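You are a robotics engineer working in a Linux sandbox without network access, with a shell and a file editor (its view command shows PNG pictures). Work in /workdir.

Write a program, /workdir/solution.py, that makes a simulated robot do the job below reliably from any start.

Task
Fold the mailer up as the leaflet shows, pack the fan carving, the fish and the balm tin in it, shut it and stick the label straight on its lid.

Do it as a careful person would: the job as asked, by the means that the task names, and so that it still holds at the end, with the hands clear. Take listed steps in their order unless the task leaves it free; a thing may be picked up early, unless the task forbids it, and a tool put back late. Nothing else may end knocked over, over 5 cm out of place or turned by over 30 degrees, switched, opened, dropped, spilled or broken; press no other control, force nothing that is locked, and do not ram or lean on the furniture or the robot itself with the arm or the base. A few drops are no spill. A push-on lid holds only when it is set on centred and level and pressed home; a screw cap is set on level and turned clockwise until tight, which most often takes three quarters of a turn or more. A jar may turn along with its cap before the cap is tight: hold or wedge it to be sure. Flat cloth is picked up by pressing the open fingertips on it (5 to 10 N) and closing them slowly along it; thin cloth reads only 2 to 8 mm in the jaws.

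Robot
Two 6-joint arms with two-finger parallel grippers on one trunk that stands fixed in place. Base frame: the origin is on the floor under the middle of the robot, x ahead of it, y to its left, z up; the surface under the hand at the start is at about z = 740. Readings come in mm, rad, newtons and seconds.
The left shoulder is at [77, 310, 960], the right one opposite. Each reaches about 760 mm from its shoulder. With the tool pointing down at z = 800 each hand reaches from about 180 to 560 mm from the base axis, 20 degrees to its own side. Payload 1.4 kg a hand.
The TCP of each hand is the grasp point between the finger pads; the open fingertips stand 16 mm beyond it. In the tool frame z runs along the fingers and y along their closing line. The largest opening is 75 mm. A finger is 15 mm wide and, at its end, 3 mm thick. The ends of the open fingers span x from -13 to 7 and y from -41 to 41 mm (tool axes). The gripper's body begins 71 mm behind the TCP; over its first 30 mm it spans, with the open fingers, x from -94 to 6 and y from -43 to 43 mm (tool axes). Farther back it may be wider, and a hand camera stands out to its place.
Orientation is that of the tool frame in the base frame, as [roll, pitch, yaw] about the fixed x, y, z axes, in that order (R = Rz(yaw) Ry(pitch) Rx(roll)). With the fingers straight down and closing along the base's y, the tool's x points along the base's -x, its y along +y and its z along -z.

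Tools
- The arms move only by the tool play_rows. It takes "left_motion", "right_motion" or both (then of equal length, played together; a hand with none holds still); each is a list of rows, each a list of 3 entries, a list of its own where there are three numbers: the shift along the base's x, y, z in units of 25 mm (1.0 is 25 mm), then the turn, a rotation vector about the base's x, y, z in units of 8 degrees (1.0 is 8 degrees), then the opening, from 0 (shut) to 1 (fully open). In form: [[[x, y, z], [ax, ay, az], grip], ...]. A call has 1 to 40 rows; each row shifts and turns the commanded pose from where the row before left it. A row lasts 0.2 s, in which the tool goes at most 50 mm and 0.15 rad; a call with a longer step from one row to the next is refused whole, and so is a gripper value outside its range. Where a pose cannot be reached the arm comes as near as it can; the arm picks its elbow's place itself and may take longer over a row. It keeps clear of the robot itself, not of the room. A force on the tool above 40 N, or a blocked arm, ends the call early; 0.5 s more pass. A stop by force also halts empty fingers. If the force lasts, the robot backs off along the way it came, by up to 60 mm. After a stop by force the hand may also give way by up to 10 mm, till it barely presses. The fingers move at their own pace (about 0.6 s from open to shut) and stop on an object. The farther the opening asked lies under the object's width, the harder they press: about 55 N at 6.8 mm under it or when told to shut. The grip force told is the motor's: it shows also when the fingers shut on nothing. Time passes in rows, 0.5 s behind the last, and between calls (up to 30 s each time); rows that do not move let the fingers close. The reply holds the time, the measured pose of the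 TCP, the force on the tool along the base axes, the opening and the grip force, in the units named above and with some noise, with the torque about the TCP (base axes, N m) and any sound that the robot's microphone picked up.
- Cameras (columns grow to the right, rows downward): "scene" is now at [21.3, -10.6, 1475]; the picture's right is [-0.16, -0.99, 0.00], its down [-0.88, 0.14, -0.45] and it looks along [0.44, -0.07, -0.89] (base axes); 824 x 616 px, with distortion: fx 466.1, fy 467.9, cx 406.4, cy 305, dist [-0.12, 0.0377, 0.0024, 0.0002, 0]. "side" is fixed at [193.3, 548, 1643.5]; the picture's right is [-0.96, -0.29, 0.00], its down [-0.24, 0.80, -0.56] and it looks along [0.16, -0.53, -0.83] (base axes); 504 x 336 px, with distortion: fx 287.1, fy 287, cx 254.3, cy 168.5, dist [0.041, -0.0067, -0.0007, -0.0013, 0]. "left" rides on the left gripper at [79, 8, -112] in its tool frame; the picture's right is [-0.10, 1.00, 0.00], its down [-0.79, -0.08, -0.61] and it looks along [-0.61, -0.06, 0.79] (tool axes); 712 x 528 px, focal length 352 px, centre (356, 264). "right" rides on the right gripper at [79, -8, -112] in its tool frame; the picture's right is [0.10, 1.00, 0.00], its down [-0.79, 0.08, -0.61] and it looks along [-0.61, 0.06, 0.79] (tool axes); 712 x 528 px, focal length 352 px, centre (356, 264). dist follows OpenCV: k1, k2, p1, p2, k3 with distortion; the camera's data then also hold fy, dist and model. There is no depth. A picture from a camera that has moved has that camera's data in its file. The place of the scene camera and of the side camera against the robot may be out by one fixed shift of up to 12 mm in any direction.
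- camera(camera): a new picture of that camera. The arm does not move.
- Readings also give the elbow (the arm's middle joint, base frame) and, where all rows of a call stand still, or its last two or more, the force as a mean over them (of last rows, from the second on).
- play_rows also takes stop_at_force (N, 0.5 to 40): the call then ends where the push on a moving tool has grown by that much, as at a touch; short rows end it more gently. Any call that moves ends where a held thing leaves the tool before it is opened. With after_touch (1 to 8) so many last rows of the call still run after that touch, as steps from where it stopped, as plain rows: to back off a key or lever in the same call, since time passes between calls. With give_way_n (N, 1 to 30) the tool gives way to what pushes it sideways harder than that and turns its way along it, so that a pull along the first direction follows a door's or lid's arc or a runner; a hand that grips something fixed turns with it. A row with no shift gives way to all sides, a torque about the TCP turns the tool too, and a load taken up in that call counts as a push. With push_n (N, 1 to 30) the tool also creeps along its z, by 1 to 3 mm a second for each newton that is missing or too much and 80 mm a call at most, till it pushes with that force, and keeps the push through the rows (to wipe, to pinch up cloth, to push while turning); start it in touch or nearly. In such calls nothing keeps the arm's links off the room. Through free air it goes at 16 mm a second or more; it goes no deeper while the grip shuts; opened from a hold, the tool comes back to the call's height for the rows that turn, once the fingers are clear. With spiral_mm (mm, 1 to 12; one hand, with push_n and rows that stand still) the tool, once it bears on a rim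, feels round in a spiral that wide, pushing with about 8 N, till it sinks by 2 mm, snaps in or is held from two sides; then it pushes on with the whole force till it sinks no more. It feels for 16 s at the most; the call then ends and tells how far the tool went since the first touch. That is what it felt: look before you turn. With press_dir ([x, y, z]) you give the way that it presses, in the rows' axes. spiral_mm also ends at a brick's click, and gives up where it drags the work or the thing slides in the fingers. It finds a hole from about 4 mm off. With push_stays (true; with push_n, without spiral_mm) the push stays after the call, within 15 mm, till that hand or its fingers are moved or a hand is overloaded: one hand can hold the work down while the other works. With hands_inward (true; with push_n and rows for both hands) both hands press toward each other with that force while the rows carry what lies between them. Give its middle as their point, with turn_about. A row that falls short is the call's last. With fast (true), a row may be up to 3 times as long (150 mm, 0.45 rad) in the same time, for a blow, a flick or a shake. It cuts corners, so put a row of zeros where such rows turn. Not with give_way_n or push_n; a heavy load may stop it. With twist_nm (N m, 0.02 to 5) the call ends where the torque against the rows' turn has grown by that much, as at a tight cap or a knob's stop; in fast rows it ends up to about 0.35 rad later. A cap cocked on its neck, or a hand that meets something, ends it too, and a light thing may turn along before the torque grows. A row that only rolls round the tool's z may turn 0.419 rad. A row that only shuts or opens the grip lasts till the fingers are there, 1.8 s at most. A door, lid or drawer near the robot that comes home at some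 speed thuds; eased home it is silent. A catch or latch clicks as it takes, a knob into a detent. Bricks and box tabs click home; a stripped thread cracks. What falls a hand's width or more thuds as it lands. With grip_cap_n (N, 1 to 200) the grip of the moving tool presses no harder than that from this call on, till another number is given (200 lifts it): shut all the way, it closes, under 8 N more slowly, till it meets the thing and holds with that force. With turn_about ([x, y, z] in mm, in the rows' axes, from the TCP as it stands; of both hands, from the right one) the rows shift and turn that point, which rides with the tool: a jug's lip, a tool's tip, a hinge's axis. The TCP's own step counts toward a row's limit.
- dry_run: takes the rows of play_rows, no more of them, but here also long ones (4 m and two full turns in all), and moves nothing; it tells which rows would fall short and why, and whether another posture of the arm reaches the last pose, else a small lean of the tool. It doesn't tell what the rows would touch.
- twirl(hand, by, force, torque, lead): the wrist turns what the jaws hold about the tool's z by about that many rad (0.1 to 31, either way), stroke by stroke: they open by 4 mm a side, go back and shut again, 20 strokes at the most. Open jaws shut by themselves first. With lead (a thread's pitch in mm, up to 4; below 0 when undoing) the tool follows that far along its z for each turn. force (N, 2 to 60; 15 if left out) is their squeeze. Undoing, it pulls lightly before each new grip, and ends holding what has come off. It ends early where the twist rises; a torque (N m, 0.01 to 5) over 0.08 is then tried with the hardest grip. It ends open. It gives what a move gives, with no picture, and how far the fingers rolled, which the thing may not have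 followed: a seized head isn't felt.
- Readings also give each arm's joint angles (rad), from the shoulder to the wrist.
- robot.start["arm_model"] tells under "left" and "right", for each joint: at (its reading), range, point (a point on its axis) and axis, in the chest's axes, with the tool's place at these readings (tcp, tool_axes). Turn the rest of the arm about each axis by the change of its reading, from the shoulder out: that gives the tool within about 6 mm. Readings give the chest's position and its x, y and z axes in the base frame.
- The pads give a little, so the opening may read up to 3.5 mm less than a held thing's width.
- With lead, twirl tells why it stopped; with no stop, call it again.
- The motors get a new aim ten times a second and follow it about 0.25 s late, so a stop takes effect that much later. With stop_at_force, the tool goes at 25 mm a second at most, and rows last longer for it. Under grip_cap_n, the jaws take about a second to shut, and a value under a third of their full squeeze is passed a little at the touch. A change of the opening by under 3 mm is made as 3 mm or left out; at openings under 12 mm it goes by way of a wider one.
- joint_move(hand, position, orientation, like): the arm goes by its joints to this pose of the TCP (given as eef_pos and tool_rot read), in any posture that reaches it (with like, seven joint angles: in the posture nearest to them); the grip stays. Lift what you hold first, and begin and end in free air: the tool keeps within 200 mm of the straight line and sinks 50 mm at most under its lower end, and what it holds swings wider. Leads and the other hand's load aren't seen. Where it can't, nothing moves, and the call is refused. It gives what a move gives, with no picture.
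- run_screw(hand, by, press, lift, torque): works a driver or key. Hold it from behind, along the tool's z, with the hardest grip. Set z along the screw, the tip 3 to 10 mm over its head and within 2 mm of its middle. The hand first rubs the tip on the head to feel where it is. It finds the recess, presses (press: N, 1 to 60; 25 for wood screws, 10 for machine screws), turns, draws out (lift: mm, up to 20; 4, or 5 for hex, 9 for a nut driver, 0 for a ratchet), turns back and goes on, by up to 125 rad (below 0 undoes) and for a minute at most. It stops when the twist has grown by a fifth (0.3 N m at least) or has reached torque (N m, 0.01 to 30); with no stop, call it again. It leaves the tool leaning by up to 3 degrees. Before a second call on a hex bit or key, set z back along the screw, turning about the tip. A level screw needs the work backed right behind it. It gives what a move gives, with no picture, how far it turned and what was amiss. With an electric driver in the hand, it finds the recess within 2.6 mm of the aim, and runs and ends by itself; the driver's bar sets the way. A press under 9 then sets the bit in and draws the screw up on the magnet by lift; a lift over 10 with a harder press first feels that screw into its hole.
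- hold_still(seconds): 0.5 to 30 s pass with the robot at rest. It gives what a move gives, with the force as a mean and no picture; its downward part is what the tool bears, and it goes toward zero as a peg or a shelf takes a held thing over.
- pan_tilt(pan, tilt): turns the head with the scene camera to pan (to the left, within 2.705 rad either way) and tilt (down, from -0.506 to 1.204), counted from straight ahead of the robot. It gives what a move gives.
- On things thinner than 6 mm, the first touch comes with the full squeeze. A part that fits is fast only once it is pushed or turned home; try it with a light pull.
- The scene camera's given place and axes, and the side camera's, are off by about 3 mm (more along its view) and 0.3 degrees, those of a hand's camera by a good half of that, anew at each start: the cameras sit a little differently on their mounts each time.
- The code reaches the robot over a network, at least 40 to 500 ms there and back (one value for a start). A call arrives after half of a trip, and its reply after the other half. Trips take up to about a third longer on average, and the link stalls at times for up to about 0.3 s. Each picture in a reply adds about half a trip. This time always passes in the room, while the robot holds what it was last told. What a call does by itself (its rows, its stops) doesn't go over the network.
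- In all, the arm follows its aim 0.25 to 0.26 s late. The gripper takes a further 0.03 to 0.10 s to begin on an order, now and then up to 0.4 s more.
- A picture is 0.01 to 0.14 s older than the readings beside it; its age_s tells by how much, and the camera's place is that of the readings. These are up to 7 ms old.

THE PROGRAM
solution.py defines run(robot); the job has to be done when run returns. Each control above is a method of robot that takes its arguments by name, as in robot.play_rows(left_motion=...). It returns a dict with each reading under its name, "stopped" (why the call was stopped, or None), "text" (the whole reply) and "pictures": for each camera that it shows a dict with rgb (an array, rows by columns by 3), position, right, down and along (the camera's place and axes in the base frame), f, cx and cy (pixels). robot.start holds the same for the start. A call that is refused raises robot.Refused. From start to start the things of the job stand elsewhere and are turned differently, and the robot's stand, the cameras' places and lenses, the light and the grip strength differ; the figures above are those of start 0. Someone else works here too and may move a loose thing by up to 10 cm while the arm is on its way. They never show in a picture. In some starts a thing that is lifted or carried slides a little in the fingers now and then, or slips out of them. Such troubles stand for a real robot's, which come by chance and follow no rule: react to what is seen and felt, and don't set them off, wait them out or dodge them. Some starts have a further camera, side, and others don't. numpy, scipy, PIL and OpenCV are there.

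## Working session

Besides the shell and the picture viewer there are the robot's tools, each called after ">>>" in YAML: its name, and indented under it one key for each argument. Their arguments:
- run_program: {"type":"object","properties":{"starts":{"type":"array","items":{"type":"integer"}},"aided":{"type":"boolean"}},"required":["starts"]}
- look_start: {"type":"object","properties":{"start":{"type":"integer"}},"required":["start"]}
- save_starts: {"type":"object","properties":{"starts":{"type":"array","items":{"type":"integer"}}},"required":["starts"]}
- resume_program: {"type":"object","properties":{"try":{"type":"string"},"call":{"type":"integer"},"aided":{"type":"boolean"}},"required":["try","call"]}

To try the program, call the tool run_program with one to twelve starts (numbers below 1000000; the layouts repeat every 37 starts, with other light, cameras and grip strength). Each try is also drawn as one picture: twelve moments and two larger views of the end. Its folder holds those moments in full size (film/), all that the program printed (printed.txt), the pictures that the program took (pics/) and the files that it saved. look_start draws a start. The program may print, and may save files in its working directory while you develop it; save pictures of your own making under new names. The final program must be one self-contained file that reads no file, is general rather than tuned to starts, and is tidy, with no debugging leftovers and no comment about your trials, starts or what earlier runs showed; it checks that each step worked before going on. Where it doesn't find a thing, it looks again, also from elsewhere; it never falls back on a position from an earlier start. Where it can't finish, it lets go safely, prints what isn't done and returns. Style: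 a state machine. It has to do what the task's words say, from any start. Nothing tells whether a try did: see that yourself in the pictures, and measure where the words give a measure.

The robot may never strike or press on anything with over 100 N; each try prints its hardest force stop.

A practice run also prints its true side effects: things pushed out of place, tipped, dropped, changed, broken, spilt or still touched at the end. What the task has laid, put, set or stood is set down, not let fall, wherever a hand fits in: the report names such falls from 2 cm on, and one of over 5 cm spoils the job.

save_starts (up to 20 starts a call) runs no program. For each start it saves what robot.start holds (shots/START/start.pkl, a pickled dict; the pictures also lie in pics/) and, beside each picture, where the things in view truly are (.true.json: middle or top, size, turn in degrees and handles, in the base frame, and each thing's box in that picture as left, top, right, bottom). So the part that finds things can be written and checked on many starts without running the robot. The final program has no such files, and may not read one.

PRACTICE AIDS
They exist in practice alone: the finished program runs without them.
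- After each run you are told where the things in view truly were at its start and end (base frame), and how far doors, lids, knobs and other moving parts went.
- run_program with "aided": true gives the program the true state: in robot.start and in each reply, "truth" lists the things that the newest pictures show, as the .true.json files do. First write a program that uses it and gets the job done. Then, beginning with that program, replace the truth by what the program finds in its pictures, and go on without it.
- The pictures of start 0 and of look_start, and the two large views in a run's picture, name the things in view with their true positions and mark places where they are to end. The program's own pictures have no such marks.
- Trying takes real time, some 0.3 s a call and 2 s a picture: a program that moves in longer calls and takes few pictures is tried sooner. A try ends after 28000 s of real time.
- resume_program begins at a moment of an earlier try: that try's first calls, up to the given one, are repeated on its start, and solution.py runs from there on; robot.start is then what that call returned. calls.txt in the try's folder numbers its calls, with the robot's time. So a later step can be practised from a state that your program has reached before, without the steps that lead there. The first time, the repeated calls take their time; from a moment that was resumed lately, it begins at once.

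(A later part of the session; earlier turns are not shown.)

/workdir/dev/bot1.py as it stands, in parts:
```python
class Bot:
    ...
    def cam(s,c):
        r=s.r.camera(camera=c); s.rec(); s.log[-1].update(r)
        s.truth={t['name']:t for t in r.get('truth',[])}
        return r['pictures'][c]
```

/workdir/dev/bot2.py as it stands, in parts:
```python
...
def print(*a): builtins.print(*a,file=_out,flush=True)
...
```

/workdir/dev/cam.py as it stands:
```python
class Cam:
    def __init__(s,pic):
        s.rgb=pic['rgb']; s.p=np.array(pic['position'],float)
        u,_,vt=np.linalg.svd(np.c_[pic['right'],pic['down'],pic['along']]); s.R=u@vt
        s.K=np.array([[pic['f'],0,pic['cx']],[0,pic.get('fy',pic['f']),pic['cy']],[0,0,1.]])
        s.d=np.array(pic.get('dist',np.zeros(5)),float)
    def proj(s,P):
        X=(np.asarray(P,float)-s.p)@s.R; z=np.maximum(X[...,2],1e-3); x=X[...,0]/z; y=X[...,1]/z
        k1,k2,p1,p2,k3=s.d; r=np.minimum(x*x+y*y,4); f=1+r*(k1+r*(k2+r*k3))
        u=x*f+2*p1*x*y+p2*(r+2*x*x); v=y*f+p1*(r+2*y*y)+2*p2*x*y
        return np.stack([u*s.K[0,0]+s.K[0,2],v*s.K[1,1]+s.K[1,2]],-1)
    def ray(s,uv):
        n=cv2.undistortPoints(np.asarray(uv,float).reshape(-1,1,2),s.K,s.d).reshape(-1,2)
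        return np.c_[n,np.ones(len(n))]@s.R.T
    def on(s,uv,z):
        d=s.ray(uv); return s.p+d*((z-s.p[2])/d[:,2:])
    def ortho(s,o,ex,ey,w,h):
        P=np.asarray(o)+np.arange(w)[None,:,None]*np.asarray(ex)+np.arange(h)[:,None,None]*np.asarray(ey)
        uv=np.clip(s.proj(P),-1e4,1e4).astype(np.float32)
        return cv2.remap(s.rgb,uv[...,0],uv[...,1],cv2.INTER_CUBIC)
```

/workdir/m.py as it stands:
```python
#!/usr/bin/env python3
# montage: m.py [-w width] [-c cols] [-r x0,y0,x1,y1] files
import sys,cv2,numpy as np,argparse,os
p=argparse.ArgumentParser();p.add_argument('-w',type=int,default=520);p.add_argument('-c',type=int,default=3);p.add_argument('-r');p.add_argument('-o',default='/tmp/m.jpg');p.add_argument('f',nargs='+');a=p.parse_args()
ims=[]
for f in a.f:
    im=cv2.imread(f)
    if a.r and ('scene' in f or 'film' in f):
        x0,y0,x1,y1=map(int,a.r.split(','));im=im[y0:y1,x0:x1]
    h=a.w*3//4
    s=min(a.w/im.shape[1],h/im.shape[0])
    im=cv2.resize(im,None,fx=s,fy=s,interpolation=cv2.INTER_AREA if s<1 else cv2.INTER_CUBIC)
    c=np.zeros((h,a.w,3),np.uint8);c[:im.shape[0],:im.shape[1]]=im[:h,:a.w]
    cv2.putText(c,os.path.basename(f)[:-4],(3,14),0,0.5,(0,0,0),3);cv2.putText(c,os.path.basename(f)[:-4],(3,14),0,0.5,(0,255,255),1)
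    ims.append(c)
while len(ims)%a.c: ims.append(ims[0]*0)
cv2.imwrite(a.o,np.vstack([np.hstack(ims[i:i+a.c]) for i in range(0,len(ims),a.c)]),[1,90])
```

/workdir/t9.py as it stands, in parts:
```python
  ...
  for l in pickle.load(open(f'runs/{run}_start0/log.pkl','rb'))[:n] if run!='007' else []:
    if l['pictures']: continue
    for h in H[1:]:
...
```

View /workdir/start0/pics/000_scene.png

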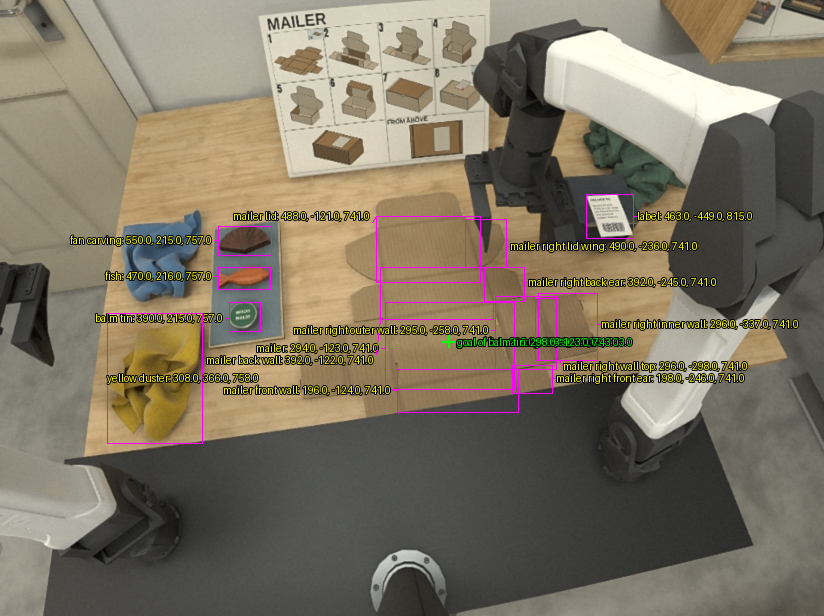

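```bash
cd /workdir; ls runs/003_start0/pics runs/004_start0/pics | grep png; python3 -c "
import cv2
im=cv2.imread('shots/0/pics/000_scene.png');print(im.shape)
cv2.imwrite('/tmp/a.png',cv2.resize(im[0:190,250:510],None,fx=4,fy=4,interpolation=cv2.INTER_CUBIC))"; python3 - <<'E'
import json
for i in range(37):
    T=json.load(open(f'/workdir/shots/{i}/truth.json'))
    print(i,[round(x) for x in T['pose']],[ (k,T[k]['centre'],T[k].get('yaw')) for k in ('label','fish') if k in T], [k for k in T if 'mailer' not in k and k not in ('pose','label','fish','fan carving','balm tin')])
E
```

```text
000_left.png
000_right.png
000_scene.png
000_side.png
002_scene.png
004_right.png
006_right.png
009_right.png
012_right.png
014_right.png
015_scene.png
018_left.png
020_right.png
021_scene.png
022_side.png
000_left.png
000_right.png
000_scene.png
000_side.png
004_scene.png
006_scene.png
008_scene.png
012_right.png
015_right.png
018_right.png
020_right.png
023_right.png
025_right.png
028_right.png
031_right.png
033_right.png
036_right.png
038_right.png
041_right.png
043_right.png
046_right.png
050_left.png
052_left.png
055_left.png
057_left.png
060_left.png
062_left.png
065_left.png
068_left.png
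070_left.png
073_left.png
075_left.png
078_left.png
080_left.png
083_left.png
(616, 824, 3)
0 [294, -123, 1] [('label', [463.0, -449.0, 815.0], -93.0), ('fish', [470.0, 216.0, 757.0], -90.0)] ['yellow duster']
1 [426, -71, -13] [('label', [514.0, -388.0, 815.0], -91.0), ('fish', [533.0, 262.0, 757.0], -94.0)] ['yellow duster']
2 [390, -20, 0] [('label', [508.0, -334.0, 815.0], -96.0), ('fish', [517.0, 313.0, 757.0], -94.0)] ['yellow duster']
3 [340, -166, 1] [('label', [462.0, -485.0, 815.0], -90.0), ('fish', [473.0, 160.0, 757.0], -93.0)] ['yellow duster']
4 [306, -20, -3] [('label', [463.0, -332.0, 815.0], -88.0), ('fish', [473.0, 316.0, 757.0], -91.0)] ['yellow duster']
5 [320, -18, 2] [('label', [413.0, -333.0, 815.0], -88.0), ('fish', [420.0, 316.0, 757.0], -90.0)] ['order board']
6 [355, -20, -11] [('label', [463.0, -350.0, 815.0], -87.0), ('fish', [474.0, 316.0, 757.0], -89.0)] ['yellow duster', 'blue duster']
7 [359, -23, -10] [('label', [458.0, -317.0, 815.0], -86.0), ('fish', [463.0, 321.0, 757.0], -90.0)] ['order board', 'yellow duster']
8 [290, -20, 0] [('label', [409.0, -338.0, 815.0], -89.0), ('fish', [423.0, 316.0, 757.0], -90.0)] []
9 [360, -19, -19] [('label', [458.0, -336.0, 815.0], -91.0), ('fish', [466.0, 313.0, 757.0], -94.0)] ['order board']
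10 [351, -17, -22] [('label', [460.0, -306.0, 815.0], -95.0), ('fish', [494.0, 320.0, 757.0], -90.0)] ['yellow duster']
11 [323, -17, 4] [('label', [414.0, -325.0, 815.0], -92.0), ('fish', [419.0, 314.0, 757.0], -95.0)] ['yellow duster']
12 [424, -69, -14] [('label', [512.0, -383.0, 815.0], -96.0), ('fish', [520.0, 266.0, 757.0], -90.0)] ['yellow duster', 'label feeder', 'blue duster', 'order board']
13 [376, -68, -3] [('label', [512.0, -362.0, 815.0], -92.0), ('fish', [518.0, 266.0, 757.0], -91.0)] ['yellow duster']
14 [281, -20, 5] [('label', [411.0, -349.0, 815.0], -86.0), ('fish', [445.0, 310.0, 757.0], -94.0)] ['order board']
15 [365, -67, 5] [('label', [465.0, -369.0, 815.0], -75.0), ('fish', [470.0, 266.0, 757.0], -90.0)] ['order board']
16 [290, -20, 0] [('label', [414.0, -314.0, 815.0], -84.0), ('fish', [420.0, 316.0, 757.0], -90.0)] []
17 [350, -71, 34] [('label', [509.0, -395.0, 815.0], -85.0), ('fish', [529.0, 260.0, 757.0], -95.0)] ['yellow duster']
18 [376, -73, -12] [('label', [512.0, -385.0, 815.0], -90.0), ('fish', [540.0, 257.0, 757.0], -93.0)] ['yellow duster', 'label feeder', 'blue duster', 'order board']
19 [247, 30, 21] [('label', [411.0, -269.0, 815.0], -77.0), ('fish', [446.0, 345.0, 757.0], -103.0)] ['order board']
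20 [320, -172, 0] [('label', [463.0, -490.0, 815.0], -98.0), ('fish', [470.0, 166.0, 757.0], -90.0)] ['yellow duster']
21 [262, -21, -24] [('label', [410.0, -343.0, 815.0], -93.0), ('fish', [420.0, 316.0, 757.0], -90.0)] []
22 [362, 27, -6] [('label', [513.0, -291.0, 815.0], -97.0), ('fish', [534.0, 368.0, 757.0], -91.0)] ['yellow duster']
23 [305, -23, -3] [('label', [410.0, -311.0, 815.0], -89.0), ('fish', [442.0, 296.0, 757.0], -100.0)] ['order board']
24 [291, -20, 0] [('label', [412.0, -336.0, 815.0], -88.0), ('fish', [420.0, 316.0, 757.0], -90.0)] ['order board']
25 [291, -23, 4] [('label', [461.0, -345.0, 815.0], -86.0), ('fish', [470.0, 316.0, 757.0], -90.0)] ['yellow duster']
26 [409, -119, -10] [('label', [510.0, -450.0, 815.0], -90.0), ('fish', [545.0, 218.0, 757.0], -90.0)] ['yellow duster']
27 [354, 30, -4] [('label', [464.0, -274.0, 815.0], -87.0), ('fish', [461.0, 360.0, 757.0], -94.0)] []
28 [341, -122, 4] [('label', [462.0, -435.0, 815.0], -90.0), ('fish', [483.0, 213.0, 757.0], -92.0)] ['yellow duster']
29 [324, -167, -1] [('label', [462.0, -485.0, 815.0], -90.0), ('fish', [470.0, 166.0, 757.0], -90.0)] ['yellow duster']
30 [265, -17, -1] [('label', [412.0, -335.0, 815.0], -90.0), ('fish', [420.0, 316.0, 757.0], -90.0)] ['order board']
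31 [352, -120, -10] [('label', [510.0, -446.0, 815.0], -95.0), ('fish', [520.0, 216.0, 757.0], -90.0)] ['yellow duster']
32 [345, -69, 14] [('label', [463.0, -379.0, 815.0], -90.0), ('fish', [457.0, 268.0, 757.0], -89.0)] ['yellow duster']
33 [354, -117, -8] [('label', [463.0, -435.0, 815.0], -78.0), ('fish', [470.0, 216.0, 757.0], -90.0)] ['yellow duster']
34 [360, -72, 18] [('label', [508.0, -385.0, 815.0], -92.0), ('fish', [508.0, 266.0, 757.0], -89.0)] ['yellow duster']
35 [357, -70, 5] [('label', [462.0, -391.0, 815.0], -88.0), ('fish', [470.0, 266.0, 757.0], -90.0)] ['order board']
36 [410, -69, 0] [('label', [510.0, -395.0, 815.0], -90.0), ('fish', [533.0, 259.0, 757.0], -94.0)] ['yellow duster']
```

View /tmp/a.png

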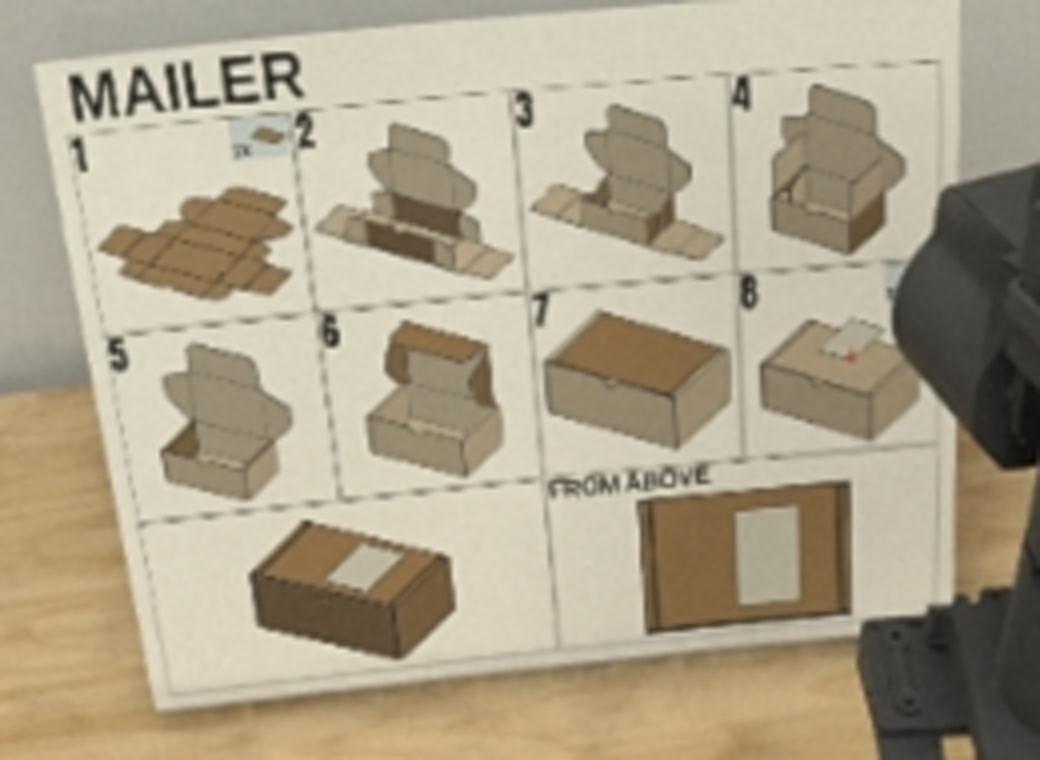

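View /workdir/runs/010_start0/film.png

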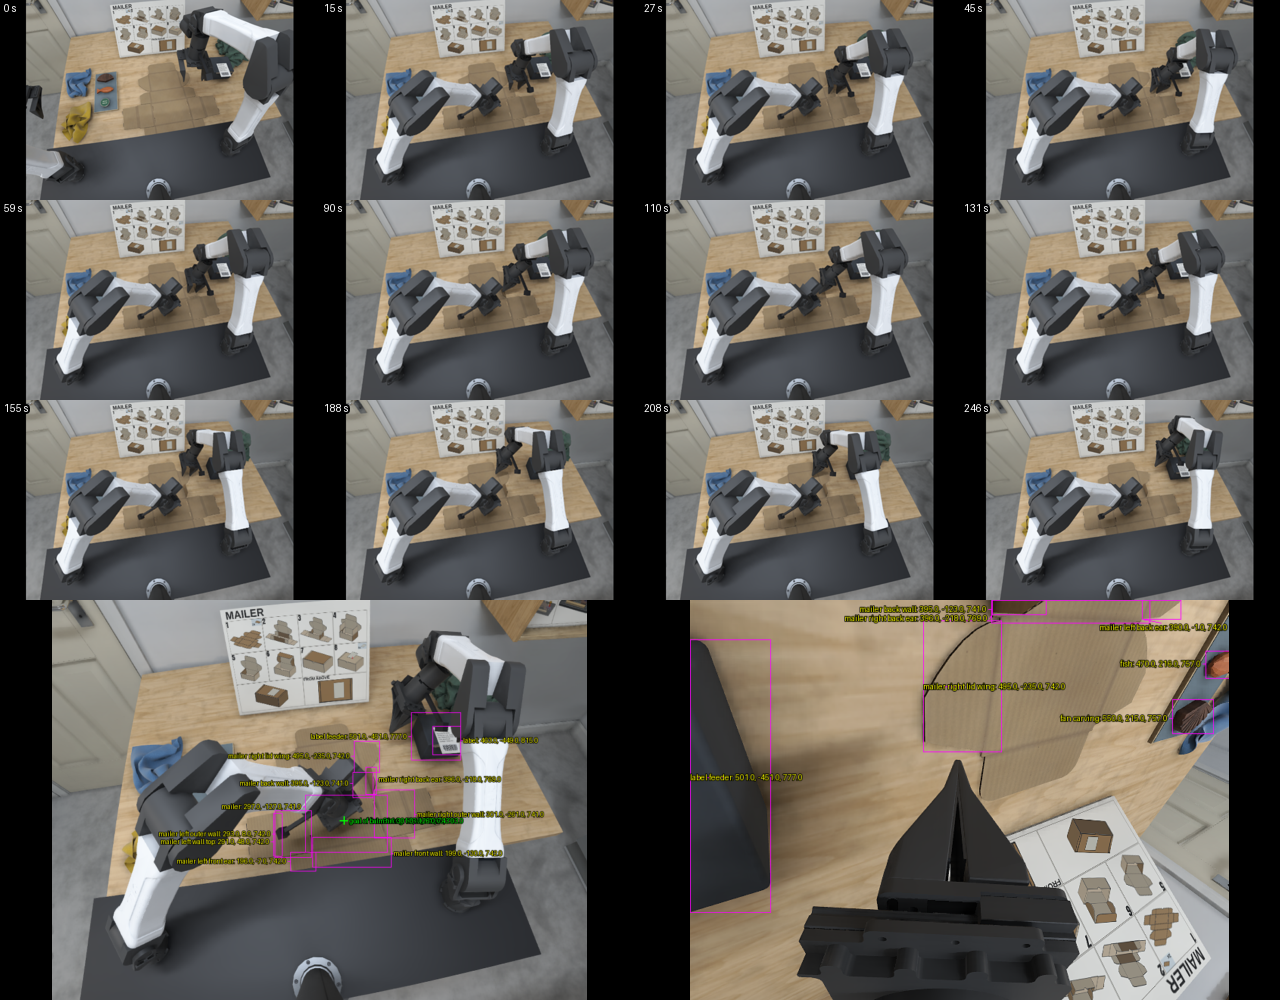

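```bash
cd /workdir; for i in 19 21 30 14 8 17 1; do ls shots/$i/pics | grep png | tr '\n' ' '; echo; done; python3 m.py -w 640 -c 2 shots/19/pics/000_scene.png shots/21/pics/000_scene.png shots/19/pics/000_right.png shots/21/pics/000_right.png
```

```text
000_left.png 000_right.png 000_scene.png 000_side.png 
000_left.png 000_right.png 000_scene.png 000_side.png 
000_left.png 000_right.png 000_scene.png 000_side.png 
000_left.png 000_right.png 000_scene.png 000_side.png 
000_left.png 000_right.png 000_scene.png 000_side.png 
000_left.png 000_right.png 000_scene.png 000_side.png 
000_left.png 000_right.png 000_scene.png 000_side.png 
```

View /tmp/m.jpg

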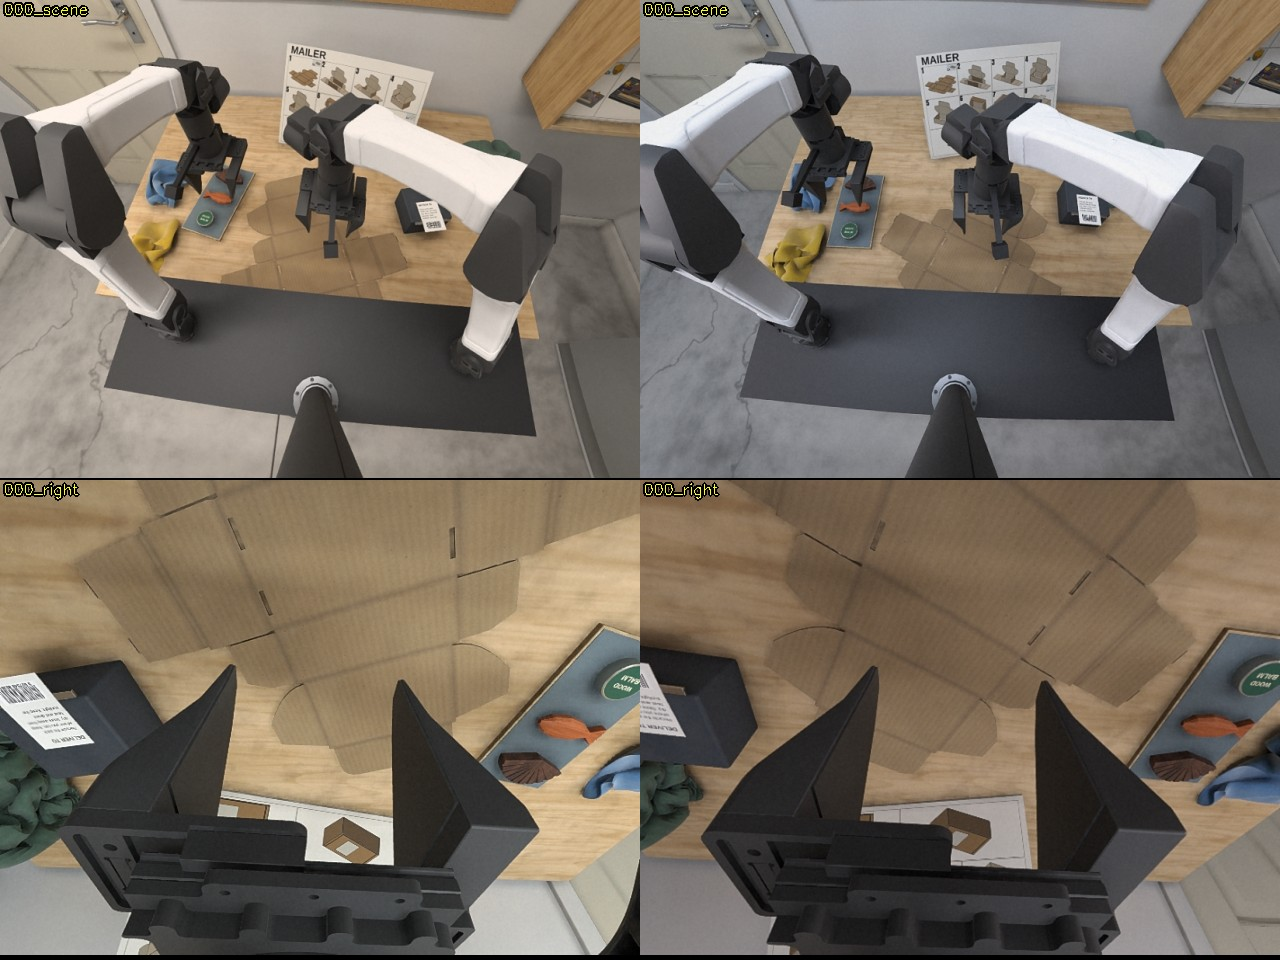

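```bash
cd /workdir; python3 m.py -w 640 -c 2 shots/19/pics/000_side.png shots/21/pics/000_side.png runs/003_start0/pics/004_right.png runs/003_start0/pics/006_right.png; python3 - <<'E'
exec(open('/workdir/dev/kin.py').read());exec(open('/workdir/dev/cam.py').read())
import json
ims=[]
for i in (19,21,17,30,20,1,10,34):
    s=pickle.load(open(f'/workdir/shots/{i}/start.pkl','rb'));c=Cam(s['pictures']['scene'])
    p=json.load(open(f'/workdir/shots/{i}/truth.json'))['pose']
    im=c.ortho([850,p[1]+480,741],[0,-2.5,0],[-2.5,0,0],384,300)[:,:,::-1].copy()
    for x in range(200,900,100): cv2.line(im,(0,int((850-x)/2.5)),(10,int((850-x)/2.5)),(0,0,255));cv2.putText(im,str(x),(12,int((850-x)/2.5)+4),0,0.35,(0,0,255))
    cv2.putText(im,str(i),(340,20),0,0.6,(0,0,255))
    ims.append(im)
cv2.imwrite('/tmp/a.jpg',np.vstack([np.hstack(ims[:4]),np.hstack(ims[4:])]))
E
```

```text
(no output)
```

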